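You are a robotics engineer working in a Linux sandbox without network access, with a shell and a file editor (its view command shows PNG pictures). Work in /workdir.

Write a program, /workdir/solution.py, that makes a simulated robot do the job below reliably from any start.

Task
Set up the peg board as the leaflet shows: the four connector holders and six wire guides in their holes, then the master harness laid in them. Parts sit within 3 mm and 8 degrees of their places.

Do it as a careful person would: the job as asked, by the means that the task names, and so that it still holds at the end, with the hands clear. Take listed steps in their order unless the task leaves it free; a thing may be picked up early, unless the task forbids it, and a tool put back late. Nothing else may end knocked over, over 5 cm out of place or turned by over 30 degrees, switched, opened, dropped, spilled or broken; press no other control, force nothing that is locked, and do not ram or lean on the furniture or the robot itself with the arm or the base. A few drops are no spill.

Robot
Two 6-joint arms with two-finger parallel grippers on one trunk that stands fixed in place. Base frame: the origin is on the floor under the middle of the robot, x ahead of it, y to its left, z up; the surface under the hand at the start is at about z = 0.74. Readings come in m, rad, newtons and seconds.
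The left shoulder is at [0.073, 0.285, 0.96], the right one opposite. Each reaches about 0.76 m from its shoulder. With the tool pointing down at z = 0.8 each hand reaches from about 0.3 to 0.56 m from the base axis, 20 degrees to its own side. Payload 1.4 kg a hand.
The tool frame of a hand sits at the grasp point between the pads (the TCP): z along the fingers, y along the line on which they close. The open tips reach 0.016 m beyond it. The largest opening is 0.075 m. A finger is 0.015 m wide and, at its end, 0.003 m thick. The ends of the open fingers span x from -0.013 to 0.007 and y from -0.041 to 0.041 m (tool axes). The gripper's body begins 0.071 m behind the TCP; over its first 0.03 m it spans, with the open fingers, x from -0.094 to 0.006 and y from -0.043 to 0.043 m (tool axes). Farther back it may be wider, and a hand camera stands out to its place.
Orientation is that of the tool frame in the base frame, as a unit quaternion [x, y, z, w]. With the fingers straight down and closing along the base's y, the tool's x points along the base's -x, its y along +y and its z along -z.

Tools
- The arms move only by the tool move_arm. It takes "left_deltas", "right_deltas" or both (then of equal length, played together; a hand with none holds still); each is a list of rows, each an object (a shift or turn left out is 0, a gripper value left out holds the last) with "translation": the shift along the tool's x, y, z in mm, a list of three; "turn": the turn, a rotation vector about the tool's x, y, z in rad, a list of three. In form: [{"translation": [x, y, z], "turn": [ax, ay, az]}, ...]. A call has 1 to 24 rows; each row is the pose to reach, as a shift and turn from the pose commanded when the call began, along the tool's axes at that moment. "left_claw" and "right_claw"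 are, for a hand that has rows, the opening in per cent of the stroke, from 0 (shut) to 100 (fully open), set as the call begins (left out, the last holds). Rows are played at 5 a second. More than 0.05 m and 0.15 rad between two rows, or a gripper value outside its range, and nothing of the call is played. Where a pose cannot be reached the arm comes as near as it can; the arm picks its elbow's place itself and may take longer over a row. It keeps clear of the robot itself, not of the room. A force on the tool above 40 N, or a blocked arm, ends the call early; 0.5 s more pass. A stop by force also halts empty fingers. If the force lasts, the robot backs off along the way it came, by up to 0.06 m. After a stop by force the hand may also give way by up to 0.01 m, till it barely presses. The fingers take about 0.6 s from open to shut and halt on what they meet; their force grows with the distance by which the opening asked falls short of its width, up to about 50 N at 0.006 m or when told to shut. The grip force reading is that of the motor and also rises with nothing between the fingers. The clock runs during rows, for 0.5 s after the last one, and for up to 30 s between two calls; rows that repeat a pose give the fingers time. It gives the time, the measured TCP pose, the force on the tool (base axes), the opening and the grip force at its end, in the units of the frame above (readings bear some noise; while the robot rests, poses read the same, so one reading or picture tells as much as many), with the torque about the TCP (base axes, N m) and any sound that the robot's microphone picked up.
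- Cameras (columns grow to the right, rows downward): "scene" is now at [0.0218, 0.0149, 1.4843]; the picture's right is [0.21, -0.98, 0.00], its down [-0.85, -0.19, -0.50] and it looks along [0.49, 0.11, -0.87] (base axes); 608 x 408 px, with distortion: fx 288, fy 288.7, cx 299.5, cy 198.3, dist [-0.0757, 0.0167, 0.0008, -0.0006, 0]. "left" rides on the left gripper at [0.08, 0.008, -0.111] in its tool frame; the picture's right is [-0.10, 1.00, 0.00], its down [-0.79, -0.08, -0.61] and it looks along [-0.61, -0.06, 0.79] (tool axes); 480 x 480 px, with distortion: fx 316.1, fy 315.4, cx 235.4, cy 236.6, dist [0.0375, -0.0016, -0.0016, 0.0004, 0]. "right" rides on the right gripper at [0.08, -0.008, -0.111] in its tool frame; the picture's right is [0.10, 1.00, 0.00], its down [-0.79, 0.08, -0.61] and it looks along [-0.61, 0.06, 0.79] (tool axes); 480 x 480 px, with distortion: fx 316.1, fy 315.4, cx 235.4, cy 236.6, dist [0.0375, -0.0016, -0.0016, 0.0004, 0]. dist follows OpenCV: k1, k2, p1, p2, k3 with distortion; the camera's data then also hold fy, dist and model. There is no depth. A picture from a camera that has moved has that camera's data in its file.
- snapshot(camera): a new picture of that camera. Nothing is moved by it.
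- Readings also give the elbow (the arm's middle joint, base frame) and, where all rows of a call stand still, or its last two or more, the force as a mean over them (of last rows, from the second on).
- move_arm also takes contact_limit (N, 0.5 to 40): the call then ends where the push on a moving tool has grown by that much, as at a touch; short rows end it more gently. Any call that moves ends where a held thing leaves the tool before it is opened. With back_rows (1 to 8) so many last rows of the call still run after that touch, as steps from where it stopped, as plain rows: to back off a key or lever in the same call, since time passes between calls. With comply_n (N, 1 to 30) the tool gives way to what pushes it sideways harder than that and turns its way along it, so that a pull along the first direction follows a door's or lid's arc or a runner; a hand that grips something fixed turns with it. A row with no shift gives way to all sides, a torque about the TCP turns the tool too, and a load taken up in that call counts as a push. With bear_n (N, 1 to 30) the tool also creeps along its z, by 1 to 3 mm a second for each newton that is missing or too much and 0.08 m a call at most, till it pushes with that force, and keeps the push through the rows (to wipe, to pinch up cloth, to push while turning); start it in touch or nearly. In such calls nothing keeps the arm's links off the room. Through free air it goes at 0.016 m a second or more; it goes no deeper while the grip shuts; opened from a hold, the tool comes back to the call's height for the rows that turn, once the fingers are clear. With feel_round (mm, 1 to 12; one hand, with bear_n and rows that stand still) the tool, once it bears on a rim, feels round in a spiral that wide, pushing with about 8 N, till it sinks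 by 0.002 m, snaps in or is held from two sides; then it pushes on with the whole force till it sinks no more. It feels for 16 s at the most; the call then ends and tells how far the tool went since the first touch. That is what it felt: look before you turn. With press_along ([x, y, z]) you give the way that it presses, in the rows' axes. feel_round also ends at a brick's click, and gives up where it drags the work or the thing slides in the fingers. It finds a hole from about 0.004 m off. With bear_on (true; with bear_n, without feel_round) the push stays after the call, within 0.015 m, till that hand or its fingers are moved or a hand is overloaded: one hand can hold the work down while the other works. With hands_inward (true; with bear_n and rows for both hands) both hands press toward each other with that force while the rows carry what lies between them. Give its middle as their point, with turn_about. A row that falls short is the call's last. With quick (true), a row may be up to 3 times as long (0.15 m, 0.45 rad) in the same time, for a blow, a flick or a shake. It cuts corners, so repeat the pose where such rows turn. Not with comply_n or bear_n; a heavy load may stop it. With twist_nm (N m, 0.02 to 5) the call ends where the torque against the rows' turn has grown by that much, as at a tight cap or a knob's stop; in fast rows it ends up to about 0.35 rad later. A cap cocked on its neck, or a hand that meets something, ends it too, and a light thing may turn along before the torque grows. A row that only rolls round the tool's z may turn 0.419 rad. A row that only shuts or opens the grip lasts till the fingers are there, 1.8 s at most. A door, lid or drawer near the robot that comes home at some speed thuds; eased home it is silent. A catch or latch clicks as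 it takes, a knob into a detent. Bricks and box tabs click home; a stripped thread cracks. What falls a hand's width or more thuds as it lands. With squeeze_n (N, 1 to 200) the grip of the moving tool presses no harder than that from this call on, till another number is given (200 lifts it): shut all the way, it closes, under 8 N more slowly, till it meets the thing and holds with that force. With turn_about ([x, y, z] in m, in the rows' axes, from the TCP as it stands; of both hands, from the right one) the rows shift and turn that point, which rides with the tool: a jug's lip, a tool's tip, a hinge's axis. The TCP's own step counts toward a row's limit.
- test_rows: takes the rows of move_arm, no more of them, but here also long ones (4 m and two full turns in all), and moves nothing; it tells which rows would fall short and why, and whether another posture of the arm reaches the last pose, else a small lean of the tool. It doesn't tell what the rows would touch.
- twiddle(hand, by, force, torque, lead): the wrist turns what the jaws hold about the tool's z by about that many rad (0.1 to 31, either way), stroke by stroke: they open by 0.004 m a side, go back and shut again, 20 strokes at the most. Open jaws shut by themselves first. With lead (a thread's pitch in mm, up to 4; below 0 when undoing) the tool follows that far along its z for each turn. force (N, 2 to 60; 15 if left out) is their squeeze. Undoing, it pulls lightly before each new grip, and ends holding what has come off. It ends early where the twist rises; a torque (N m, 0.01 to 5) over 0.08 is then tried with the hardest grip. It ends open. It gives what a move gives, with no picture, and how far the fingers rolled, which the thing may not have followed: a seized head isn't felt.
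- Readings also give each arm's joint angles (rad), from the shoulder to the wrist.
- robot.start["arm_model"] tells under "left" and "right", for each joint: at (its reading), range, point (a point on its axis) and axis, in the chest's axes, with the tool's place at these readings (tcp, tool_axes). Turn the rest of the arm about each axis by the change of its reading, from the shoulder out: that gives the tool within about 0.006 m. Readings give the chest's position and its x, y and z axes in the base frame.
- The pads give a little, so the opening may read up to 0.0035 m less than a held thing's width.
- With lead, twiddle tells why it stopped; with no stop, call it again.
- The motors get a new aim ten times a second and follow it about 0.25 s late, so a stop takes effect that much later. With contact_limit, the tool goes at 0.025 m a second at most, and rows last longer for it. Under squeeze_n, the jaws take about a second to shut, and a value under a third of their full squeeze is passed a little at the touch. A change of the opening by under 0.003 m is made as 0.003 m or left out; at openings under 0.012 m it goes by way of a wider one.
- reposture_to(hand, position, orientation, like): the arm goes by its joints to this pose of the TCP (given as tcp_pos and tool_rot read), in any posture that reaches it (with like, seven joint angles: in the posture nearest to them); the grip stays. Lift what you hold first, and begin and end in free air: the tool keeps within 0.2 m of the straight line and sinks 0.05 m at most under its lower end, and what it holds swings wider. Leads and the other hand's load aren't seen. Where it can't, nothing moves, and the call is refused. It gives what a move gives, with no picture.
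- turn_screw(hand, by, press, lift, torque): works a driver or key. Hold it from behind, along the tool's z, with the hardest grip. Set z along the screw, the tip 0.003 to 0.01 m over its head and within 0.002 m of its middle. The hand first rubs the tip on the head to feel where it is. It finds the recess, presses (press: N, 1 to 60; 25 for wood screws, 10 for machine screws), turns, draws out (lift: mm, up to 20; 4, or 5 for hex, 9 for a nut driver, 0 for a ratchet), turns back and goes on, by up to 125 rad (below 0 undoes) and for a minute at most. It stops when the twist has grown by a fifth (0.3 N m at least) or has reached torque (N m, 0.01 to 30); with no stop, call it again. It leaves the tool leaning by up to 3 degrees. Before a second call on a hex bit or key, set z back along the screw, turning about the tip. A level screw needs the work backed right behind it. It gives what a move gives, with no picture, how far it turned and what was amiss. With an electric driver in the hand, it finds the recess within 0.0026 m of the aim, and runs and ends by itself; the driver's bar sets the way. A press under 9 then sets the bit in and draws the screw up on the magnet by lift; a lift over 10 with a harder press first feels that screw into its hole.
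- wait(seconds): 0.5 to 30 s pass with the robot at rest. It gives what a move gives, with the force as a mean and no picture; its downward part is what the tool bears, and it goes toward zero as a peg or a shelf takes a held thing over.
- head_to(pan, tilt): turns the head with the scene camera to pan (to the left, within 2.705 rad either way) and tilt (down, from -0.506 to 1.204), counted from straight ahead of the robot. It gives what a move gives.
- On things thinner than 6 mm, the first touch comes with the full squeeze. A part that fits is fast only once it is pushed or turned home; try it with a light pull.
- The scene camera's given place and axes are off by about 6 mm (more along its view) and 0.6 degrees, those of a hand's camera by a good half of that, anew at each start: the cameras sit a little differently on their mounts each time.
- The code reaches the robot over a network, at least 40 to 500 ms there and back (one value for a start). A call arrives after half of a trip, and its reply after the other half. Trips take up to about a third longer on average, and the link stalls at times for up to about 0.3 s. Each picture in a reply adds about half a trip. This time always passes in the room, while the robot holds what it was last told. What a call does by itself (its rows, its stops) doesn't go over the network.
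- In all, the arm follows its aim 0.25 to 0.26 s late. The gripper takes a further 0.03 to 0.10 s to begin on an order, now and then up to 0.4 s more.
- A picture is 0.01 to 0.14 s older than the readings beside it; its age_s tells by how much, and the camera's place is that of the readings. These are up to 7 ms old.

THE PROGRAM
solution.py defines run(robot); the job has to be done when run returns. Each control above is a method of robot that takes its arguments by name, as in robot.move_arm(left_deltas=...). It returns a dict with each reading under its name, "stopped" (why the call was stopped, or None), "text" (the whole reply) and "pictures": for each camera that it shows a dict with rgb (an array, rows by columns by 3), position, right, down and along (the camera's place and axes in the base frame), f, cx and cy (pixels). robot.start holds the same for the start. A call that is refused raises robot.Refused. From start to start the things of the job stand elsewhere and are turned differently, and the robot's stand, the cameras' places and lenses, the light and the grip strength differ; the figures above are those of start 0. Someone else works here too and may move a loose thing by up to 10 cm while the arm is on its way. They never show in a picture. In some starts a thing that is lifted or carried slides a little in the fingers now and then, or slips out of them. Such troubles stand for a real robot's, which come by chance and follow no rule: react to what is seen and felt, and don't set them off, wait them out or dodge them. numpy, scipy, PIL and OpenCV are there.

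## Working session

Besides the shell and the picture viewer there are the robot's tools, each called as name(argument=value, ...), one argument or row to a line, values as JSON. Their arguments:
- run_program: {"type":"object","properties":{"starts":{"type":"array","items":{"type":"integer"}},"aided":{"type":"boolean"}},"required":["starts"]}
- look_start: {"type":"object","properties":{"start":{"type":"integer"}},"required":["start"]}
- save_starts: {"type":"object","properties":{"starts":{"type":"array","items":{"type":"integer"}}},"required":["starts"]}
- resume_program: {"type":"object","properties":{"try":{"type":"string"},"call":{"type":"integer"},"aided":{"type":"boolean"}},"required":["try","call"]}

Start 0 reads:
clock: 0.0
left_tcp_pos: [0.2725, 0.0124, 0.9607]
left_tool_rot: [0.006, 1.0, -0.001, 0.004]
left_contact_force: [0.4, 0.5, -0.2]
left_moment: [0.02, -0.02, 0.02]
left_width: 0.075
left_grasp_force: 0.1
left_joint angles: [0.845, 0.438, 0.0, 1.365, 1.332, 1.574, 0.833]
left_elbow: [0.148, 0.201, 1.199]
right_tcp_pos: [0.3094, -0.3383, 0.9584]
right_tool_rot: [-0.008, 1.0, -0.005, -0.001]
right_contact_force: [0.8, -0.7, 0.1]
right_moment: [-0.02, 0.03, 0.03]
right_width: 0.075
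right_grasp_force: 0.0
right_joint angles: [-0.12, 0.094, 0.0, 1.813, 1.236, 1.581, -0.136]
right_elbow: [0.104, -0.3049, 1.2231]
chest position: [0.0001, 0.0, 0.96]
chest axes: [[1.0, -0.0004, 0.0], [0.0004, 1.0, 0.0], [0.0, 0.0, 1.0]]
head pan, tilt: [0.216, 1.051]
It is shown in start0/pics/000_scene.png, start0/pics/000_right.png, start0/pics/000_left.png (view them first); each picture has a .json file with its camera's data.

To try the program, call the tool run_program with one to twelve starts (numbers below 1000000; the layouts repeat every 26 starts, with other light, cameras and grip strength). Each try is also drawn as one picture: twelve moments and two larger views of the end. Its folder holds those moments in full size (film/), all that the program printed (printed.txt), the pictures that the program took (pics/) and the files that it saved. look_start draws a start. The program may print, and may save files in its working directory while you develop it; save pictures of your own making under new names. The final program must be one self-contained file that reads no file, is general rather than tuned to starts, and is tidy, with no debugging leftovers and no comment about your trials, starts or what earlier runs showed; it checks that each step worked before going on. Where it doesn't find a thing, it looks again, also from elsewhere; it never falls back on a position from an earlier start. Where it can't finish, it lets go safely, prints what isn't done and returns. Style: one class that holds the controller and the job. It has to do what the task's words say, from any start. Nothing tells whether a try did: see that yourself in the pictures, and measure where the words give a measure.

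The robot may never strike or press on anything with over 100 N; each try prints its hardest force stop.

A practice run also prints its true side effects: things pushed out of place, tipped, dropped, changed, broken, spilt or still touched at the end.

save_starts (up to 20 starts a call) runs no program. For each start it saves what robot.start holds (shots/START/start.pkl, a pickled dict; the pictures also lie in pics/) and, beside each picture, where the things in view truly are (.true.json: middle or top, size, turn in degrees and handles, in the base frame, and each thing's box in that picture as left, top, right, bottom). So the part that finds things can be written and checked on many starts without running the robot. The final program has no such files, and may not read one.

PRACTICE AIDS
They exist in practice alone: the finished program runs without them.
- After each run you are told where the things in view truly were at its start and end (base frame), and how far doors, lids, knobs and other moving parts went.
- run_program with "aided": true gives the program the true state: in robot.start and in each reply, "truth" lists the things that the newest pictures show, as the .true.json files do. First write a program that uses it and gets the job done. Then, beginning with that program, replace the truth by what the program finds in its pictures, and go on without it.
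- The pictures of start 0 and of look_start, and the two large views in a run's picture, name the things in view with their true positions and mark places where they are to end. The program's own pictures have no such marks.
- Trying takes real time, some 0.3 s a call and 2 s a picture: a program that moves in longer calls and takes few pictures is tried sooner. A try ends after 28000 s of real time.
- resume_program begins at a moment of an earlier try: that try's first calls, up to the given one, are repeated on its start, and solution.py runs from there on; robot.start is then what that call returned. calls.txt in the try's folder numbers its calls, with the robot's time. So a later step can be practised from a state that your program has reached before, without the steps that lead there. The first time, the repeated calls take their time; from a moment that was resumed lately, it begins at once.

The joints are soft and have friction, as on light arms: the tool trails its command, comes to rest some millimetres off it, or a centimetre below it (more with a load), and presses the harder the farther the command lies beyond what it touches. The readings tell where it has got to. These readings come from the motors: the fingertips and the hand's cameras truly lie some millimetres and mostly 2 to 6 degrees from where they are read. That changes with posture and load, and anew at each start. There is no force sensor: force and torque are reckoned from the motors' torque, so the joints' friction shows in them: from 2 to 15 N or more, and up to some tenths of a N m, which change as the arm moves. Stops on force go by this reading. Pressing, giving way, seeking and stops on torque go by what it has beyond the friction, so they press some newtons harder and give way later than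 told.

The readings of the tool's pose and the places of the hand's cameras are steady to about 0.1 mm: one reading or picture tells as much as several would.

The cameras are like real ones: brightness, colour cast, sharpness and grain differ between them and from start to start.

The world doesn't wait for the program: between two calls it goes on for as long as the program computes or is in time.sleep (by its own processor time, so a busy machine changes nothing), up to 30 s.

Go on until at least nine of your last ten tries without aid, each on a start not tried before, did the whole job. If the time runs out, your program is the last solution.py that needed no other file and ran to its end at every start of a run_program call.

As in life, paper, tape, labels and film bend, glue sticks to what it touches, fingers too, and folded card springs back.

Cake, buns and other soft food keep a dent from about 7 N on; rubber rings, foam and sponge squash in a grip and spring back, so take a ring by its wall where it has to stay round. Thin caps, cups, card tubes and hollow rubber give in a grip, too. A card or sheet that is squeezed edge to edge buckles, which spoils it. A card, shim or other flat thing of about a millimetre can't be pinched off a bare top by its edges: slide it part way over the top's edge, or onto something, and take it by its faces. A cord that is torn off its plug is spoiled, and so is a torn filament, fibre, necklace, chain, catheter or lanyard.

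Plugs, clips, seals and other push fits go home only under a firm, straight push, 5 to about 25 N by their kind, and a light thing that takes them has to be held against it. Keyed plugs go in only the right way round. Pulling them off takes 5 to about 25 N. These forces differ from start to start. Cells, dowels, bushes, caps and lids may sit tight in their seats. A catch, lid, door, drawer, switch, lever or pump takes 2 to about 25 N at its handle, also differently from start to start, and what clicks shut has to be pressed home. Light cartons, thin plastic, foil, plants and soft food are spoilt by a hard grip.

```bash
cd /workdir; ls -laR . | head -50; cat start0/pics/*.json; nproc; free -g; python3 -c "import cv2, scipy, numpy; print(cv2.__version__, scipy.__version__, numpy.__version__)"
```

```text
.:
total 16
drwxr-xr-x  4 agent agent 4096 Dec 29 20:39 .
drwxr-xr-x 22 root  root  4096 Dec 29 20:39 ..
drwxr-xr-x  2 agent agent 4096 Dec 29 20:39 pics
drwxr-xr-x  3 agent agent 4096 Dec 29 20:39 start0

./pics:
total 8
drwxr-xr-x 2 agent agent 4096 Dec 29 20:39 .
drwxr-xr-x 4 agent agent 4096 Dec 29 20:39 ..

./start0:
total 12
drwxr-xr-x 3 agent agent 4096 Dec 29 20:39 .
drwxr-xr-x 4 agent agent 4096 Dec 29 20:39 ..
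drwxr-xr-x 2 agent agent 4096 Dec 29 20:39 pics

./start0/pics:
total 1124
drwxr-xr-x 2 agent agent   4096 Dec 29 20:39 .
drwxr-xr-x 3 agent agent   4096 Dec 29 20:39 ..
-rw-r--r-- 1 agent agent    275 Jan  1  1970 000_left.json
-rw-r--r-- 1 agent agent 371374 Jan  1  1970 000_left.png
-rw-r--r-- 1 agent agent    278 Jan  1  1970 000_right.json
-rw-r--r-- 1 agent agent 362177 Jan  1  1970 000_right.png
-rw-r--r-- 1 agent agent    276 Jan  1  1970 000_scene.json
-rw-r--r-- 1 agent agent 390159 Jan  1  1970 000_scene.png
{"position": [0.1924, 0.0218, 1.0707], "right": [0.1087, 0.9941, 0.0], "down": [0.7816, -0.0855, 0.6179], "along": [0.6142, -0.0672, -0.7862], "f": 316.1, "cx": 235.4, "cy": 236.6, "fy": 315.4, "dist": [0.0375, -0.0016, -0.0016, 0.0004, 0], "model": "radial", "age_s": 0.035}{"position": [0.2288, -0.3456, 1.0696], "right": [-0.1137, 0.9935, -0.0082], "down": [0.787, 0.0952, 0.6097], "along": [0.6064, 0.0629, -0.7926], "f": 316.1, "cx": 235.4, "cy": 236.6, "fy": 315.4, "dist": [0.0375, -0.0016, -0.0016, 0.0004, 0], "model": "radial", "age_s": 0.021}{"position": [0.0218, 0.0149, 1.4843], "right": [0.2141, -0.9768, 0.0], "down": [-0.8473, -0.1857, -0.4976], "along": [0.486, 0.1065, -0.8674], "f": 288.0, "cx": 299.5, "cy": 198.3, "fy": 288.7, "dist": [-0.0757, 0.0167, 0.0008, -0.0006, 0], "model": "radial", "age_s": 0.038}2
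               total        used        free      shared  buff/cache   available
Mem:               3           0           3           0           0           3
Swap:              0           0           0
4.12.0 1.16.1 2.3.5
```

View /workdir/start0/pics/000_scene.png

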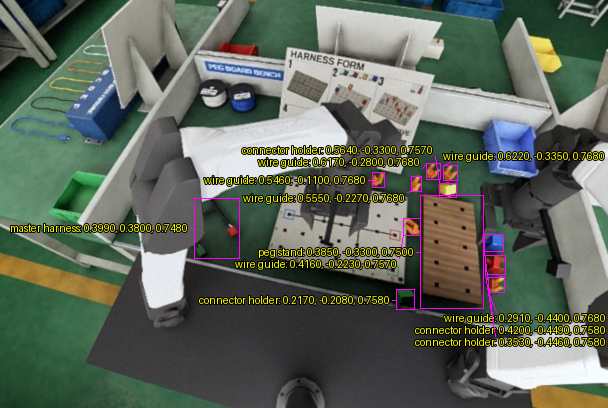

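View /workdir/start0/pics/000_right.png

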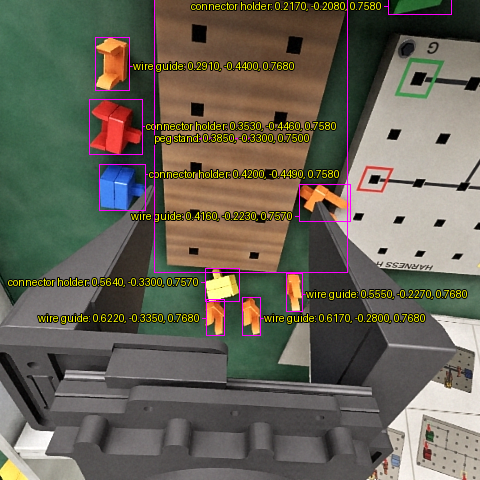

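View /workdir/start0/pics/000_left.png

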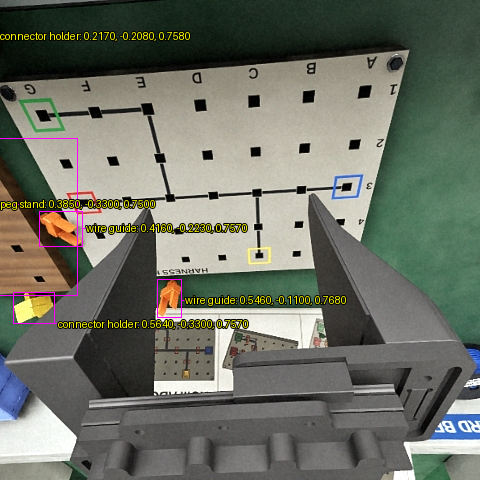

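save_starts(
  starts=[0,1,2,3,4,5,6,7,8,9,10,11,12,13,14,15,16,17,18,19],
)

```text
shots/0: start.pkl, pics/000_scene.true.json, pics/000_right.true.json, pics/000_left.true.json
shots/1: start.pkl, pics/000_scene.true.json, pics/000_right.true.json, pics/000_left.true.json
shots/2: start.pkl, pics/000_scene.true.json, pics/000_right.true.json, pics/000_left.true.json
shots/3: start.pkl, pics/000_scene.true.json, pics/000_right.true.json, pics/000_left.true.json
shots/4: start.pkl, pics/000_scene.true.json, pics/000_right.true.json, pics/000_left.true.json
shots/5: start.pkl, pics/000_scene.true.json, pics/000_right.true.json, pics/000_left.true.json
shots/6: start.pkl, pics/000_scene.true.json, pics/000_right.true.json, pics/000_left.true.json
shots/7: start.pkl, pics/000_scene.true.json, pics/000_right.true.json, pics/000_left.true.json
shots/8: start.pkl, pics/000_scene.true.json, pics/000_right.true.json, pics/000_left.true.json
shots/9: start.pkl, pics/000_scene.true.json, pics/000_right.true.json, pics/000_left.true.json
shots/10: start.pkl, pics/000_scene.true.json, pics/000_right.true.json, pics/000_left.true.json
shots/11: start.pkl, pics/000_scene.true.json, pics/000_right.true.json, pics/000_left.true.json
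shots/12: start.pkl, pics/000_scene.true.json, pics/000_right.true.json, pics/000_left.true.json
shots/13: start.pkl, pics/000_scene.true.json, pics/000_right.true.json, pics/000_left.true.json
shots/14: start.pkl, pics/000_scene.true.json, pics/000_right.true.json, pics/000_left.true.json
shots/15: start.pkl, pics/000_scene.true.json, pics/000_right.true.json, pics/000_left.true.json
shots/16: start.pkl, pics/000_scene.true.json, pics/000_right.true.json, pics/000_left.true.json
shots/17: start.pkl, pics/000_scene.true.json, pics/000_right.true.json, pics/000_left.true.json
shots/18: start.pkl, pics/000_scene.true.json, pics/000_right.true.json, pics/000_left.true.json
shots/19: start.pkl, pics/000_scene.true.json, pics/000_right.true.json, pics/000_left.true.json
```

look_start(
  start=1,
)

```text
clock: 0.0
left_tcp_pos: [0.2726, 0.0046, 0.9618]
left_tool_rot: [0.006, 1.0, -0.001, 0.005]
left_contact_force: [-0.4, 0.1, 0.2]
left_moment: [-0.01, 0.0, 0.01]
left_width: 0.075
left_grasp_force: 0.0
left_joint angles: [0.859, 0.461, 0.0, 1.325, 1.347, 1.578, 0.846]
left_elbow: [0.15, 0.1962, 1.1959]
right_tcp_pos: [0.2611, -0.2946, 0.9583]
right_tool_rot: [-0.002, 1.0, 0.006, -0.001]
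right_contact_force: [-0.9, -0.2, 0.7]
right_moment: [0.0, 0.01, 0.02]
right_width: 0.075
right_grasp_force: 0.0
right_joint angles: [0.014, -0.098, 0.0, 2.005, 1.236, 1.559, 0.01]
right_elbow: [0.0539, -0.3, 1.2231]
chest position: [0.0, 0.0, 0.96]
chest axes: [[1.0, 0.0, 0.0], [0.0, 1.0, 0.0], [0.0, 0.0, 1.0]]
head pan, tilt: [-0.112, 1.094]
pictures: runs/002_start1/pics/000_scene.png, runs/002_start1/pics/000_right.png, runs/002_start1/pics/000_left.png
```

```bash
cd /workdir; ls -R shots/0 runs; cat shots/0/pics/000_scene.true.json; echo; python3 -c "
import pickle
d=pickle.load(open('shots/0/start.pkl','rb'))
for k,v in d.items():
    if k=='pictures':
        for c,p in v.items(): print(c,{a:(b if a!='rgb' else b.shape) for a,b in p.items()})
    else: print(k, repr(v))
"
```

```text
runs:
002_start1

runs/002_start1:
pics

runs/002_start1/pics:
000_left.json
000_left.png
000_right.json
000_right.png
000_scene.json
000_scene.png

shots/0:
pics
start.pkl

shots/0/pics:
000_left.json
000_left.png
000_left.true.json
000_right.json
000_right.png
000_right.true.json
000_scene.json
000_scene.png
000_scene.true.json
{"time_s": 0.0, "things": [{"name": "wire guide", "centre": [0.291, -0.44, 0.768], "size": [0.016, 0.028, 0.056], "yaw": -100.0, "tilt": 0, "foot_top_z": [0.74, 0.796], "box": [488, 277, 504, 292]}, {"name": "wire guide", "centre": [0.416, -0.223, 0.757], "size": [0.016, 0.028, 0.056], "yaw": -90.0, "tilt": 62, "foot_top_z": [0.735, 0.778], "box": [403, 218, 420, 235]}, {"name": "wire guide", "centre": [0.555, -0.227, 0.768], "size": [0.016, 0.028, 0.056], "yaw": -83.0, "tilt": 0, "foot_top_z": [0.74, 0.796], "box": [411, 176, 421, 191]}, {"name": "wire guide", "centre": [0.546, -0.11, 0.768], "size": [0.016, 0.028, 0.056], "yaw": 35.0, "tilt": 0, "foot_top_z":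 [0.74, 0.796], "box": [372, 172, 384, 187]}, {"name": "wire guide", "centre": [0.617, -0.28, 0.768], "size": [0.016, 0.028, 0.056], "yaw": -51.0, "tilt": 0, "foot_top_z": [0.74, 0.796], "box": [426, 163, 440, 179]}, {"name": "wire guide", "centre": [0.622, -0.335, 0.768], "size": [0.016, 0.028, 0.056], "yaw": -52.0, "tilt": 0, "foot_top_z": [0.74, 0.796], "box": [443, 165, 457, 180]}, {"name": "connector holder", "centre": [0.42, -0.449, 0.758], "size": [0.036, 0.034, 0.042], "yaw": -85.0, "tilt": 90, "foot_top_z": [0.74, 0.776], "box": [484, 234, 503, 251]}, {"name": "connector holder", "centre": [0.564, -0.33, 0.757], "size": [0.036, 0.034, 0.042], "yaw": -64.0, "tilt": 46, "foot_top_z": [0.73, 0.784], "box": [439, 183, 456, 197]}, {"name": "connector holder", "centre": [0.353, -0.446, 0.758], "size": [0.036, 0.034, 0.042], "yaw": 69.0, "tilt": 90, "foot_top_z": [0.74, 0.776], "box": [485, 255, 505, 274]}, {"name": "connector holder", "centre": [0.217, -0.208, 0.758], "size": [0.036, 0.034, 0.042], "yaw": -165.0, "tilt": 48, "foot_top_z": [0.731, 0.785], "box": [396, 289, 414, 309]}, {"name": "master harness", "centre": [0.399, 0.38, 0.748], "size": [0.326, 0.223, 0.016], "yaw": -131.0, "tilt": 0, "foot_top_z": [0.74, 0.756], "box": [194, 198, 239, 258]}, {"name": "peg stand", "centre": [0.385, -0.33, 0.75], "size": [0.15, 0.296, 0.02], "yaw": -90.0, "tilt": 0, "foot_top_z": [0.74, 0.76], "box": [420, 195, 483, 308]}]}
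stopped None
text 'clock: 0.0\nleft_tcp_pos: [0.2725, 0.0124, 0.9607]\nleft_tool_rot: [0.006, 1.0, -0.001, 0.004]\nleft_contact_force: [0.4, 0.5, -0.2]\nleft_moment: [0.02, -0.02, 0.02]\nleft_width: 0.075\nleft_grasp_force: 0.1\nleft_joint angles: [0.845, 0.438, 0.0, 1.365, 1.332, 1.574, 0.833]\nleft_elbow: [0.148, 0.201, 1.199]\nright_tcp_pos: [0.3094, -0.3383, 0.9584]\nright_tool_rot: [-0.008, 1.0, -0.005, -0.001]\nright_contact_force: [0.8, -0.7, 0.1]\nright_moment: [-0.02, 0.03, 0.03]\nright_width: 0.075\nright_grasp_force: 0.0\nright_joint angles: [-0.12, 0.094, 0.0, 1.813, 1.236, 1.581, -0.136]\nright_elbow: [0.104, -0.3049, 1.2231]\nchest position: [0.0001, 0.0, 0.96]\nchest axes: [[1.0, -0.0004, 0.0], [0.0004, 1.0, 0.0], [0.0, 0.0, 1.0]]\nhead pan, tilt: [0.216, 1.051]'
clock 0.0
left_tcp_pos [0.2725, 0.0124, 0.9607]
left_tool_rot [0.006, 1.0, -0.001, 0.004]
left_contact_force [0.4, 0.5, -0.2]
left_moment [0.02, -0.02, 0.02]
left_width 0.075
left_grasp_force 0.1
left_joint angles [0.845, 0.438, 0.0, 1.365, 1.332, 1.574, 0.833]
left_elbow [0.148, 0.201, 1.199]
right_tcp_pos [0.3094, -0.3383, 0.9584]
right_tool_rot [-0.008, 1.0, -0.005, -0.001]
right_contact_force [0.8, -0.7, 0.1]
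right_moment [-0.02, 0.03, 0.03]
right_width 0.075
right_grasp_force 0.0
right_joint angles [-0.12, 0.094, 0.0, 1.813, 1.236, 1.581, -0.136]
right_elbow [0.104, -0.3049, 1.2231]
chest position [0.0001, 0.0, 0.96]
chest axes [[1.0, -0.0004, 0.0], [0.0004, 1.0, 0.0], [0.0, 0.0, 1.0]]
head pan, tilt [0.216, 1.051]
scene {'position': array([0.0218, 0.0149, 1.4843]), 'right': array([ 0.2141, -0.9768,  0.    ]), 'down': array([-0.8473, -0.1857, -0.4976]), 'along': array([ 0.486 ,  0.1065, -0.8674]), 'f': 288.0, 'cx': 299.5, 'cy': 198.3, 'fy': 288.7, 'dist': array([-0.0757,  0.0167,  0.0008, -0.0006,  0.    ]), 'model': 'radial', 'age_s': 0.038, 'rgb': (408, 608, 3)}
right {'position': array([ 0.2288, -0.3456,  1.0696]), 'right': array([-0.1137,  0.9935, -0.0082]), 'down': array([0.787 , 0.0952, 0.6097]), 'along': array([ 0.6064,  0.0629, -0.7926]), 'f': 316.1, 'cx': 235.4, 'cy': 236.6, 'fy': 315.4, 'dist': array([ 0.0375, -0.0016, -0.0016,  0.0004,  0.    ]), 'model': 'radial', 'age_s': 0.021, 'rgb': (480, 480, 3)}
left {'position': array([0.1924, 0.0218, 1.0707]), 'right': array([0.1087, 0.9941, 0.    ]), 'down': array([ 0.7816, -0.0855,  0.6179]), 'along': array([ 0.6142, -0.0672, -0.7862]), 'f': 316.1, 'cx': 235.4, 'cy': 236.6, 'fy': 315.4, 'dist': array([ 0.0375, -0.0016, -0.0016,  0.0004,  0.    ]), 'model': 'radial', 'age_s': 0.035, 'rgb': (480, 480, 3)}
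arm_model {'left': {'at': [0.84474, 0.43755, 0.0, 1.3652, 1.33221, 1.57516, 0.83305], 'range': [[-2.58309, 3.01942], [-1.53589, 2.05949], [0.0, 0.0], [0.03491, 3.05433], [-1.53589, 1.53589], [0.03491, 3.10669], [-2.05949, 2.05949]], 'point': [[0.06, 0.3, -0.0409], [0.0733, 0.285, 0.0], [0.0733, 0.285, 0.0], [0.1475, 0.2014, 0.2391], [0.315, 0.0127, 0.2412], [0.3415, -0.0171, 0.1675], [0.3156, 0.0123, 0.1319]], 'axis': [[0.0, 0.0, -1.0], [0.7478, 0.6639, 0.0], [0.0, 0.0, 0.0], [0.7478, 0.6639, 0.0], [0.7478, 0.6639, 0.0], [0.6639, -0.7478, 0.0068], [-0.0077, 0.0022, 1.0]], 'slides': [False, False, False, False, False, False, False], 'tcp': [0.2726, 0.0125, 0.0006], 'tool_axes': [[-0.9999, 0.0117, -0.0077], [0.0117, 0.9999, -0.0021], [0.0077, -0.0022, -1.0]]}, 'right': {'at': [-0.12113, 0.09407, 0.0, 1.8127, 1.23517, 1.58109, -0.13701], 'range': [[-2.58309, 3.01942], [-1.53589, 2.05949], [0.0, 0.0], [0.03491, 3.05433], [-1.53589, 1.53589], [0.03491, 3.10669], [-2.05949, 2.05949]], 'point': [[0.06, -0.3, -0.0409], [0.0799, -0.3024, 0.0], [0.0799, -0.3024, 0.0], [0.1045, -0.3054, 0.2628], [0.3537, -0.3357, 0.2387], [0.3929, -0.3405, 0.1647], [0.3536, -0.3361, 0.1294]], 'axis': [[0.0, 0.0, 1.0], [0.1208, 0.9927, 0.0], [0.0, 0.0, 0.0], [0.1208, 0.9927, 0.0], [0.1208, 0.9927, 0.0], [-0.9927, 0.1208, 0.0005], [-0.0017, -0.0101, -0.9999]], 'slides': [False, False, False, False, False, False, False], 'tcp': [0.3094, -0.3381, -0.0015], 'tool_axes': [[-0.9999, -0.0159, 0.0019], [-0.0159, 0.9998, -0.0101], [-0.0017, -0.0101, -0.9999]]}}
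```

View /workdir/runs/002_start1/pics/000_scene.png

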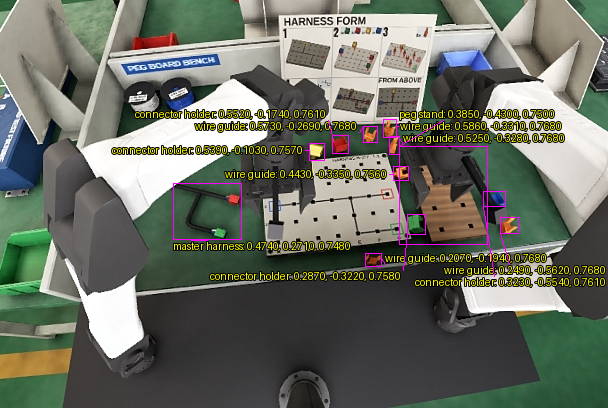

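```bash
cd /workdir; python3 -c "
import json
for s in range(20):
    d={}
    seen=[]
    for c in ['scene','left','right']:
        for t in json.load(open(f'shots/{s}/pics/000_{c}.true.json'))['things']:
            k=(t['name'],tuple(t['centre']))
            if k not in seen:
                seen.append(k); d[k]=t
    print('start',s)
    for k,t in sorted(d.items()):
        print('  ',t['name'],t['centre'],t['size'] if 'harn' in t['name'] else '',t['yaw'],t['tilt'],t['foot_top_z'], {a:b for a,b in t.items() if a not in ('name','centre','size','yaw','tilt','foot_top_z','box')})
" | head -290
python3 -c "
from PIL import Image
import numpy as np
ims=[Image.open(f'/workdir/shots/{s}/pics/000_scene.png') for s in range(20)]
for k in range(0,20,6):
    W=Image.new('RGB',(608*2,408*3))
    for i,im in enumerate(ims[k:k+6]): W.paste(im,((i%2)*608,(i//2)*408))
    W.save(f'/tmp/m{k//6}.png')
"
```

```text
start 0
   connector holder [0.217, -0.208, 0.758]  -165.0 48 [0.731, 0.785] {}
   connector holder [0.353, -0.446, 0.758]  69.0 90 [0.74, 0.776] {}
   connector holder [0.42, -0.449, 0.758]  -85.0 90 [0.74, 0.776] {}
   connector holder [0.564, -0.33, 0.757]  -64.0 46 [0.73, 0.784] {}
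   master harness [0.399, 0.38, 0.748] [0.326, 0.223, 0.016] -131.0 0 [0.74, 0.756] {}
   peg stand [0.385, -0.33, 0.75]  -90.0 0 [0.74, 0.76] {}
   wire guide [0.291, -0.44, 0.768]  -100.0 0 [0.74, 0.796] {}
   wire guide [0.416, -0.223, 0.757]  -90.0 62 [0.735, 0.778] {}
   wire guide [0.546, -0.11, 0.768]  35.0 0 [0.74, 0.796] {}
   wire guide [0.555, -0.227, 0.768]  -83.0 0 [0.74, 0.796] {}
   wire guide [0.617, -0.28, 0.768]  -51.0 0 [0.74, 0.796] {}
   wire guide [0.622, -0.335, 0.768]  -52.0 0 [0.74, 0.796] {}
start 1
   connector holder [0.287, -0.322, 0.758]  -99.0 48 [0.731, 0.785] {}
   connector holder [0.323, -0.554, 0.761]  5.0 0 [0.74, 0.782] {}
   connector holder [0.539, -0.103, 0.757]  68.0 46 [0.73, 0.784] {}
   connector holder [0.552, -0.174, 0.761]  11.0 0 [0.74, 0.782] {}
   master harness [0.474, 0.271, 0.748] [0.326, 0.223, 0.016] -112.0 0 [0.74, 0.756] {}
   peg stand [0.385, -0.43, 0.75]  -90.0 0 [0.74, 0.76] {}
   wire guide [0.207, -0.194, 0.768]  163.0 0 [0.74, 0.796] {}
   wire guide [0.249, -0.562, 0.768]  -99.0 0 [0.74, 0.796] {}
   wire guide [0.443, -0.335, 0.756]  90.0 64 [0.736, 0.776] {}
   wire guide [0.525, -0.328, 0.768]  68.0 0 [0.74, 0.796] {}
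   wire guide [0.573, -0.269, 0.768]  143.0 0 [0.74, 0.796] {}
   wire guide [0.586, -0.331, 0.768]  -70.0 0 [0.74, 0.796] {}
start 2
   connector holder [0.253, -0.251, 0.758]  -172.0 90 [0.74, 0.776] {}
   connector holder [0.396, -0.489, 0.758]  -92.0 90 [0.74, 0.776] {}
   connector holder [0.612, -0.073, 0.761]  -134.0 0 [0.74, 0.782] {}
   connector holder [0.613, -0.385, 0.761]  -26.0 0 [0.74, 0.782] {}
   master harness [0.439, 0.288, 0.748] [0.326, 0.223, 0.016] 97.0 0 [0.74, 0.756] {}
   parts bin [0.34, 0.675, 0.777]  -178.0 0 [0.74, 0.815] {}
   peg stand [0.435, -0.38, 0.75]  -90.0 0 [0.74, 0.76] {}
   wire guide [0.428, -0.563, 0.754]  -159.0 90 [0.74, 0.768] {}
   wire guide [0.455, -0.28, 0.768]  -125.0 0 [0.74, 0.796] {}
   wire guide [0.46, -0.543, 0.768]  -85.0 0 [0.74, 0.796] {}
   wire guide [0.583, -0.515, 0.768]  18.0 0 [0.74, 0.796] {}
   wire guide [0.611, -0.243, 0.768]  -104.0 0 [0.74, 0.796] {}
   wire guide [0.635, -0.153, 0.768]  99.0 0 [0.74, 0.796] {}
   wire spool [0.32, -0.785, 0.77]  0.0 0 [0.74, 0.8] {}
start 3
   connector holder [0.26, -0.208, 0.758]  164.0 48 [0.731, 0.785] {}
   connector holder [0.532, -0.376, 0.758]  -93.0 48 [0.731, 0.785] {}
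   connector holder [0.608, -0.207, 0.761]  165.0 0 [0.74, 0.782] {}
   connector holder [0.703, -0.47, 0.761]  54.0 0 [0.74, 0.782] {}
   master harness [0.488, 0.219, 0.748] [0.326, 0.223, 0.016] 105.0 0 [0.74, 0.756] {}
   peg stand [0.435, -0.48, 0.75]  -90.0 0 [0.74, 0.76] {}
   wire guide [0.258, -0.431, 0.768]  -10.0 0 [0.74, 0.796] {}
   wire guide [0.276, -0.367, 0.768]  93.0 0 [0.74, 0.796] {}
   wire guide [0.278, -0.284, 0.768]  7.0 0 [0.74, 0.796] {}
   wire guide [0.316, -0.594, 0.768]  -12.0 0 [0.74, 0.796] {}
   wire guide [0.514, -0.598, 0.768]  37.0 0 [0.74, 0.796] {}
   wire guide [0.602, -0.292, 0.768]  117.0 0 [0.74, 0.796] {}
start 4
   connector holder [0.302, -0.227, 0.758]  -89.0 48 [0.731, 0.785] {}
   connector holder [0.492, -0.225, 0.761]  1.0 0 [0.74, 0.782] {}
   connector holder [0.506, -0.434, 0.757]  9.0 46 [0.73, 0.784] {}
   connector holder [0.581, -0.2, 0.761]  71.0 0 [0.74, 0.782] {}
   master harness [0.398, 0.362, 0.748] [0.326, 0.223, 0.016] 132.0 0 [0.74, 0.756] {}
   peg stand [0.385, -0.33, 0.75]  -90.0 0 [0.74, 0.76] {}
   wire guide [0.218, -0.234, 0.768]  99.0 0 [0.74, 0.796] {}
   wire guide [0.232, -0.448, 0.768]  21.0 0 [0.74, 0.796] {}
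   wire guide [0.309, -0.462, 0.768]  -8.0 0 [0.74, 0.796] {}
   wire guide [0.39, -0.498, 0.768]  -164.0 0 [0.74, 0.796] {}
   wire guide [0.545, -0.051, 0.768]  -160.0 0 [0.74, 0.796] {}
   wire guide [0.63, -0.263, 0.768]  -32.0 0 [0.74, 0.796] {}
start 5
   connector holder [0.447, -0.584, 0.761]  14.0 0 [0.74, 0.782] {}
   connector holder [0.541, -0.666, 0.761]  -88.0 0 [0.74, 0.782] {}
   connector holder [0.624, -0.361, 0.761]  90.0 0 [0.74, 0.782] {}
   connector holder [0.673, -0.433, 0.761]  44.0 0 [0.74, 0.782] {}
   master harness [0.411, 0.234, 0.748] [0.326, 0.223, 0.016] -101.0 0 [0.74, 0.756] {}
   peg stand [0.435, -0.48, 0.75]  -90.0 0 [0.74, 0.76] {}
   wire guide [0.268, -0.478, 0.768]  -48.0 0 [0.74, 0.796] {}
   wire guide [0.272, -0.209, 0.768]  -158.0 0 [0.74, 0.796] {}
   wire guide [0.276, -0.364, 0.768]  -158.0 0 [0.74, 0.796] {}
   wire guide [0.389, -0.588, 0.768]  78.0 0 [0.74, 0.796] {}
   wire guide [0.424, -0.642, 0.768]  -108.0 0 [0.74, 0.796] {}
   wire guide [0.698, -0.483, 0.768]  -81.0 0 [0.74, 0.796] {}
start 6
   connector holder [0.36, -0.178, 0.757]  2.0 90 [0.74, 0.774] {}
   connector holder [0.623, -0.177, 0.761]  38.0 0 [0.74, 0.782] {}
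   connector holder [0.64, -0.428, 0.761]  -90.0 0 [0.74, 0.782] {}
   connector holder [0.713, -0.328, 0.761]  27.0 0 [0.74, 0.782] {}
   master harness [0.461, 0.468, 0.748] [0.326, 0.223, 0.016] -63.0 0 [0.74, 0.756] {}
   parts bin [0.34, 0.775, 0.777]  -178.0 0 [0.74, 0.815] {}
   peg stand [0.435, -0.28, 0.75]  -90.0 0 [0.74, 0.76] {}
   wire guide [0.33, -0.396, 0.768]  67.0 0 [0.74, 0.796] {}
   wire guide [0.388, -0.395, 0.768]  35.0 0 [0.74, 0.796] {}
   wire guide [0.56, -0.423, 0.768]  -105.0 0 [0.74, 0.796] {}
   wire guide [0.619, -0.123, 0.748]  123.0 90 [0.74, 0.756] {}
   wire guide [0.634, 0.101, 0.768]  25.0 0 [0.74, 0.796] {}
   wire guide [0.655, -0.046, 0.768]  174.0 0 [0.74, 0.796] {}
   wire spool [0.32, -0.685, 0.77]  0.0 0 [0.74, 0.8] {}
start 7
   connector holder [0.337, -0.451, 0.757]  1.0 90 [0.74, 0.774] {}
   connector holder [0.35, -0.503, 0.757]  168.0 46 [0.73, 0.784] {}
   connector holder [0.431, -0.492, 0.761]  73.0 0 [0.74, 0.782] {}
   connector holder [0.565, 0.076, 0.761]  15.0 0 [0.74, 0.782] {}
   master harness [0.439, 0.403, 0.748] [0.326, 0.223, 0.016] -161.0 0 [0.74, 0.756] {}
   peg stand [0.385, -0.33, 0.75]  -90.0 0 [0.74, 0.76] {}
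   wire guide [0.227, -0.221, 0.768]  0.0 0 [0.74, 0.796] {}
   wire guide [0.236, -0.433, 0.768]  98.0 0 [0.74, 0.796] {}
   wire guide [0.281, -0.508, 0.768]  124.0 0 [0.74, 0.796] {}
   wire guide [0.36, -0.231, 0.76]  0.0 53 [0.732, 0.788] {}
   wire guide [0.516, -0.441, 0.768]  -144.0 0 [0.74, 0.796] {}
   wire guide [0.571, -0.191, 0.768]  59.0 0 [0.74, 0.796] {}
   wire spool [0.27, -0.735, 0.77]  0.0 0 [0.74, 0.8] {}
start 8
   connector holder [0.254, -0.419, 0.757]  -25.0 40 [0.729, 0.785] {}
   connector holder [0.272, -0.336, 0.761]  102.0 0 [0.74, 0.782] {}
   connector holder [0.538, -0.373, 0.761]  -178.0 0 [0.74, 0.782] {}
   connector holder [0.723, -0.474, 0.761]  146.0 0 [0.74, 0.782] {}
   master harness [0.422, 0.218, 0.748] [0.326, 0.223, 0.016] -40.0 0 [0.74, 0.756] {}
   peg stand [0.435, -0.48, 0.75]  -90.0 0 [0.74, 0.76] {}
   wire guide [0.245, -0.227, 0.748]  172.0 90 [0.74, 0.756] {}
   wire guide [0.373, -0.371, 0.768]  6.0 0 [0.74, 0.796] {}
   wire guide [0.447, -0.612, 0.768]  -69.0 0 [0.74, 0.796] {}
   wire guide [0.618, -0.316, 0.768]  -21.0 0 [0.74, 0.796] {}
   wire guide [0.652, -0.39, 0.768]  179.0 0 [0.74, 0.796] {}
start 9
   connector holder [0.3, -0.286, 0.757]  27.0 90 [0.74, 0.774] {}
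   connector holder [0.41, -0.278, 0.761]  168.0 0 [0.74, 0.782] {}
   connector holder [0.605, -0.192, 0.761]  -112.0 0 [0.74, 0.782] {}
   connector holder [0.647, -0.45, 0.761]  -90.0 0 [0.74, 0.782] {}
   master harness [0.393, 0.271, 0.748] [0.326, 0.223, 0.016] -103.0 0 [0.74, 0.756] {}
   peg stand [0.432, -0.402, 0.75]  -88.0 0 [0.74, 0.76] {}
   wire guide [0.271, -0.203, 0.768]  156.0 0 [0.74, 0.796] {}
   wire guide [0.493, -0.277, 0.768]  51.0 0 [0.74, 0.796] {}
   wire guide [0.545, -0.289, 0.768]  -136.0 0 [0.74, 0.796] {}
   wire guide [0.611, -0.319, 0.768]  -7.0 0 [0.74, 0.796] {}
   wire guide [0.654, -0.266, 0.768]  -4.0 0 [0.74, 0.796] {}
   wire guide [0.71, -0.297, 0.768]  -173.0 0 [0.74, 0.796] {}
start 10
   connector holder [0.422, -0.227, 0.757]  -178.0 46 [0.73, 0.784] {}
   connector holder [0.437, -0.488, 0.761]  153.0 0 [0.74, 0.782] {}
   connector holder [0.551, -0.478, 0.761]  -21.0 0 [0.74, 0.782] {}
   connector holder [0.633, -0.307, 0.761]  129.0 0 [0.74, 0.782] {}
   master harness [0.445, 0.374, 0.748] [0.326, 0.223, 0.016] 41.0 0 [0.74, 0.756] {}
   peg stand [0.435, -0.33, 0.75]  -90.0 0 [0.74, 0.76] {}
   wire guide [0.354, -0.451, 0.768]  -33.0 0 [0.74, 0.796] {}
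   wire guide [0.408, -0.433, 0.768]  113.0 0 [0.74, 0.796] {}
   wire guide [0.568, -0.238, 0.768]  117.0 0 [0.74, 0.796] {}
   wire guide [0.62, -0.08, 0.768]  -19.0 0 [0.74, 0.796] {}
   wire guide [0.634, -0.193, 0.768]  -88.0 0 [0.74, 0.796] {}
   wire guide [0.704, -0.333, 0.768]  -109.0 0 [0.74, 0.796] {}
   wire spool [0.32, -0.735, 0.77]  0.0 0 [0.74, 0.8] {}
start 11
   connector holder [0.351, -0.244, 0.758]  92.0 90 [0.74, 0.776] {}
   connector holder [0.379, -0.466, 0.757]  13.0 90 [0.74, 0.774] {}
   connector holder [0.502, -0.246, 0.758]  -86.0 90 [0.74, 0.776] {}
   connector holder [0.576, -0.218, 0.761]  -116.0 0 [0.74, 0.782] {}
   master harness [0.419, 0.344, 0.748] [0.326, 0.223, 0.016] 113.0 0 [0.74, 0.756] {}
   peg stand [0.43, -0.35, 0.75]  -91.0 0 [0.74, 0.76] {}
   wire guide [0.237, -0.261, 0.768]  -165.0 0 [0.74, 0.796] {}
   wire guide [0.24, -0.477, 0.768]  -61.0 0 [0.74, 0.796] {}
   wire guide [0.449, -0.244, 0.768]  131.0 0 [0.74, 0.796] {}
   wire guide [0.452, -0.5, 0.768]  167.0 0 [0.74, 0.796] {}
   wire guide [0.477, -0.48, 0.748]  -56.0 90 [0.74, 0.756] {}
   wire guide [0.603, -0.145, 0.768]  -13.0 0 [0.74, 0.796] {}
start 12
   connector holder [0.313, -0.19, 0.757]  75.0 90 [0.74, 0.774] {}
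   connector holder [0.417, -0.47, 0.761]  -146.0 0 [0.74, 0.782] {}
   connector holder [0.439, -0.229, 0.757]  -178.0 45 [0.73, 0.785] {}
   connector holder [0.683, -0.498, 0.761]  7.0 0 [0.74, 0.782] {}
   master harness [0.532, 0.36, 0.748] [0.326, 0.223, 0.016] 165.0 0 [0.74, 0.756] {}
   peg stand [0.485, -0.33, 0.75]  -90.0 0 [0.74, 0.76] {}
   wire guide [0.308, -0.372, 0.768]  86.0 0 [0.74, 0.796] {}
   wire guide [0.322, -0.258, 0.768]  -100.0 0 [0.74, 0.796] {}
   wire guide [0.357, -0.443, 0.768]  -174.0 0 [0.74, 0.796] {}
   wire guide [0.521, -0.232, 0.755]  -95.0 68 [0.735, 0.775] {}
   wire guide [0.673, -0.036, 0.754]  -91.0 90 [0.74, 0.768] {}
   wire guide [0.687, -0.183, 0.768]  108.0 0 [0.74, 0.796] {}
   wire spool [0.37, -0.735, 0.77]  0.0 0 [0.74, 0.8] {}
start 13
   connector holder [0.267, -0.226, 0.757]  67.0 46 [0.73, 0.784] {}
   connector holder [0.313, -0.511, 0.761]  -69.0 0 [0.74, 0.782] {}
   connector holder [0.375, -0.516, 0.761]  -156.0 0 [0.74, 0.782] {}
   connector holder [0.626, -0.343, 0.758]  7.0 90 [0.74, 0.776] {}
   master harness [0.447, 0.27, 0.748] [0.326, 0.223, 0.016] 179.0 0 [0.74, 0.756] {}
   peg stand [0.435, -0.38, 0.75]  -90.0 0 [0.74, 0.76] {}
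   wire guide [0.358, -0.288, 0.768]  -177.0 0 [0.74, 0.796] {}
   wire guide [0.425, -0.282, 0.755]  -90.0 66 [0.735, 0.775] {}
   wire guide [0.464, -0.498, 0.768]  -57.0 0 [0.74, 0.796] {}
   wire guide [0.597, -0.073, 0.768]  -150.0 0 [0.74, 0.796] {}
   wire guide [0.609, -0.228, 0.768]  142.0 0 [0.74, 0.796] {}
   wire guide [0.645, -0.404, 0.768]  -5.0 0 [0.74, 0.796] {}
start 14
   connector holder [0.204, -0.327, 0.758]  -152.0 48 [0.731, 0.785] {}
   connector holder [0.216, -0.204, 0.761]  177.0 0 [0.74, 0.782] {}
   connector holder [0.553, -0.204, 0.761]  -159.0 0 [0.74, 0.782] {}
   connector holder [0.559, -0.064, 0.761]  -165.0 0 [0.74, 0.782] {}
   master harness [0.409, 0.381, 0.748] [0.326, 0.223, 0.016] -109.0 0 [0.74, 0.756] {}
   peg stand [0.385, -0.33, 0.75]  -90.0 0 [0.74, 0.76] {}
   wire guide [0.294, -0.47, 0.768]  -121.0 0 [0.74, 0.796] {}
   wire guide [0.463, -0.232, 0.755]  90.0 67 [0.735, 0.775] {}
   wire guide [0.571, -0.399, 0.768]  27.0 0 [0.74, 0.796] {}
   wire guide [0.605, -0.327, 0.768]  -160.0 0 [0.74, 0.796] {}
   wire guide [0.606, -0.205, 0.768]  13.0 0 [0.74, 0.796] {}
   wire guide [0.653, -0.321, 0.768]  95.0 0 [0.74, 0.796] {}
start 15
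   connector holder [0.346, -0.277, 0.758]  -91.0 48 [0.731, 0.785] {}
   connector holder [0.543, -0.263, 0.761]  -121.0 0 [0.74, 0.782] {}
   connector holder [0.563, -0.167, 0.758]  -150.0 90 [0.74, 0.776] {}
   master harness [0.464, 0.325, 0.748] [0.326, 0.223, 0.016] -169.0 0 [0.74, 0.756] {}
   peg stand [0.385, -0.38, 0.75]  -90.0 0 [0.74, 0.76] {}
   wire guide [0.229, -0.495, 0.768]  -8.0 0 [0.74, 0.796] {}
   wire guide [0.241, -0.26, 0.754]  14.0 90 [0.74, 0.768] {}
   wire guide [0.286, -0.492, 0.768]  87.0 0 [0.74, 0.796] {}
   wire guide [0.338, -0.534, 0.768]  -34.0 0 [0.74, 0.796] {}
   wire guide [0.57, -0.085, 0.768]  152.0 0 [0.74, 0.796] {}
   wire guide [0.598, -0.439, 0.768]  164.0 0 [0.74, 0.796] {}
start 16
   connector holder [0.371, -0.522, 0.761]  -61.0 0 [0.74, 0.782] {}
   connector holder [0.418, -0.455, 0.757]  -156.0 90 [0.74, 0.774] {}
   connector holder [0.597, -0.426, 0.761]  -66.0 0 [0.74, 0.782] {}
   connector holder [0.609, -0.036, 0.757]  87.0 90 [0.74, 0.774] {}
   master harness [0.436, 0.376, 0.748] [0.326, 0.223, 0.016] 134.0 0 [0.74, 0.756] {}
   peg stand [0.435, -0.33, 0.75]  -90.0 0 [0.74, 0.76] {}
   wire guide [0.262, -0.214, 0.768]  -56.0 0 [0.74, 0.796] {}
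   wire guide [0.399, -0.231, 0.755]  88.0 68 [0.735, 0.775] {}
   wire guide [0.464, -0.235, 0.768]  -94.0 0 [0.74, 0.796] {}
   wire guide [0.473, -0.459, 0.768]  49.0 0 [0.74, 0.796] {}
   wire guide [0.505, -0.226, 0.768]  168.0 0 [0.74, 0.796] {}
   wire guide [0.596, -0.236, 0.754]  7.0 90 [0.74, 0.768] {}
start 17
   connector holder [0.215, -0.422, 0.761]  148.0 0 [0.74, 0.782] {}
   connector holder [0.215, -0.216, 0.761]  -50.0 0 [0.74, 0.782] {}
   connector holder [0.347, -0.224, 0.758]  -96.0 48 [0.731, 0.785] {}
   connector holder [0.448, -0.502, 0.761]  -41.0 0 [0.74, 0.782] {}
   master harness [0.461, 0.318, 0.748] [0.326, 0.223, 0.016] -12.0 0 [0.74, 0.756] {}
   peg stand [0.385, -0.33, 0.75]  -90.0 0 [0.74, 0.76] {}
   wire guide [0.268, -0.476, 0.768]  -160.0 0 [0.74, 0.796] {}
   wire guide [0.386, -0.227, 0.756]  90.0 65 [0.735, 0.776] {}
   wire guide [0.447, -0.445, 0.768]  34.0 0 [0.74, 0.796] {}
   wire guide [0.559, -0.207, 0.768]  -165.0 0 [0.74, 0.796] {}
   wire guide [0.574, -0.04, 0.768]  -82.0 0 [0.74, 0.796] {}
start 18
   connector holder [0.313, -0.25, 0.757]  126.0 46 [0.73, 0.784] {}
   connector holder [0.323, -0.299, 0.761]  137.0 0 [0.74, 0.782] {}
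   connector holder [0.663, -0.146, 0.761]  10.0 0 [0.74, 0.782] {}
   connector holder [0.714, -0.474, 0.761]  74.0 0 [0.74, 0.782] {}
   master harness [0.435, 0.223, 0.748] [0.326, 0.223, 0.016] 63.0 0 [0.74, 0.756] {}
   peg stand [0.485, -0.43, 0.75]  -90.0 0 [0.74, 0.76] {}
   wire guide [0.351, -0.552, 0.768]  17.0 0 [0.74, 0.796] {}
   wire guide [0.415, -0.332, 0.768]  -129.0 0 [0.74, 0.796] {}
   wire guide [0.428, -0.576, 0.768]  45.0 0 [0.74, 0.796] {}
   wire guide [0.516, -0.587, 0.768]  32.0 0 [0.74, 0.796] {}
   wire guide [0.53, -0.334, 0.768]  75.0 0 [0.74, 0.796] {}
   wire guide [0.687, -0.24, 0.768]  158.0 0 [0.74, 0.796] {}
   wire spool [0.37, -0.835, 0.77]  0.0 0 [0.74, 0.8] {}
start 19
   connector holder [0.205, -0.233, 0.757]  -119.0 90 [0.74, 0.774] {}
   connector holder [0.284, -0.324, 0.758]  -103.0 48 [0.731, 0.785] {}
   connector holder [0.503, -0.578, 0.761]  -26.0 0 [0.74, 0.782] {}
   connector holder [0.605, -0.472, 0.761]  -82.0 0 [0.74, 0.782] {}
   master harness [0.414, 0.304, 0.748] [0.326, 0.223, 0.016] -25.0 0 [0.74, 0.756] {}
   peg stand [0.385, -0.43, 0.75]  -90.0 0 [0.74, 0.76] {}
   wire guide [0.33, -0.556, 0.748]  -95.0 90 [0.74, 0.756] {}
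   wire guide [0.434, -0.33, 0.76]  -6.0 53 [0.732, 0.788] {}
   wire guide [0.466, -0.334, 0.755]  -90.0 65 [0.736, 0.775] {}
   wire guide [0.545, -0.529, 0.768]  91.0 0 [0.74, 0.796] {}
   wire guide [0.553, -0.05, 0.768]  134.0 0 [0.74, 0.796] {}
   wire guide [0.603, -0.313, 0.768]  94.0 0 [0.74, 0.796] {}
```

View /tmp/m0.png

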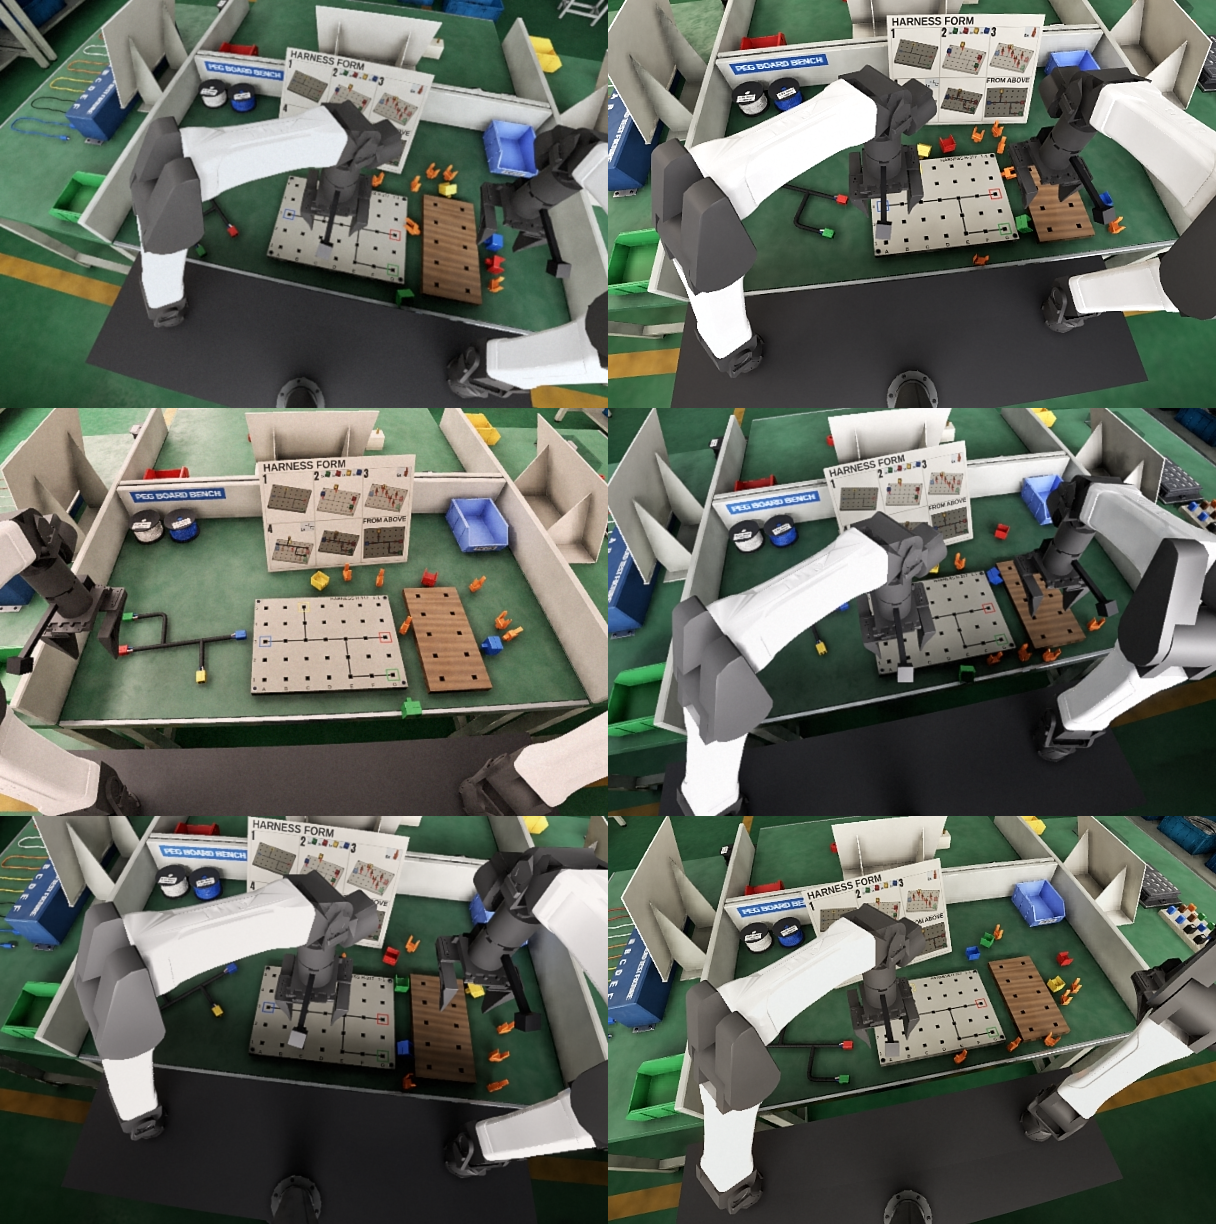

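```bash
cd /workdir; mkdir -p dev; cat > solution.py <<'EOF'
import numpy as np, time, os, sys
from scipy.spatial.transform import Rotation as Rot
DOWN = np.diag([-1.0, 1.0, -1.0])
def R_of(yaw=0, pitch=0):
    return Rot.from_euler('z', yaw, degrees=True).as_matrix() @ Rot.from_euler('y', -pitch, degrees=True).as_matrix() @ DOWN
def run(robot):
    print(os.getcwd(), os.listdir('.'), sys.version, os.path.exists('/workdir/dev'))
    print([a for a in dir(robot) if not a.startswith('_')])
    s = robot.start
    cmd = {h: (np.array(s[h+'_tcp_pos']), Rot.from_quat(s[h+'_tool_rot']).as_matrix()) for h in ('left','right')}
    def go(h, p, R, **kw):
        p0, R0 = cmd[h]
        d = R0.T @ (np.array(p) - p0); rv = Rot.from_matrix(R0.T @ R).as_rotvec()
        n = int(max(1, np.ceil(np.linalg.norm(d)/0.04), np.ceil(np.linalg.norm(rv)/0.13)))
        rows = [{'translation': list(d*1000*(i+1)/n), 'turn': list(rv*(i+1)/n)} for i in range(n)]
        t=time.time()
        r = robot.move_arm(**{h+'_deltas': rows}, **kw)
        cmd[h] = (np.array(p), R)
        print('--- go', h, p, time.time()-t, list(r['pictures']), list(r.keys()))
        print(r['text'])
        return r
    r = robot.head_to(pan=0.0, tilt=0.9); print(r['text'], list(r['pictures']))
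    go('right', [0.40,-0.15,1.0], R_of(0, 30))
    r=robot.snapshot(camera='right'); print(r['text'], list(r.keys()))
    go('right', [0.55,-0.12,1.0], R_of(0, 35))
    robot.snapshot(camera='right')
    go('right', [0.63,-0.02,1.02], R_of(0, 35))
    robot.snapshot(camera='right')
    go('right', [0.63,-0.12,1.02], R_of(0, 35))
    robot.snapshot(camera='right')
    go('right', [0.63,-0.19,1.02], R_of(0, 35))
    robot.snapshot(camera='right')
    go('right', [0.63,-0.19,0.93], R_of(0, 35))
    robot.snapshot(camera='right')
    go('right', [0.63,-0.10,0.93], R_of(0, 35))
    robot.snapshot(camera='right')
    go('right', [0.63,-0.02,0.93], R_of(0, 35))
    robot.snapshot(camera='right')
    go('right', [0.40,-0.08,0.93], R_of(0, 0))
    robot.snapshot(camera='right')
    go('right', [0.40,-0.49,0.86], R_of(0, 0))
    robot.snapshot(camera='right')
    robot.snapshot(camera='scene')
EOF
```

```text
(no output)
```

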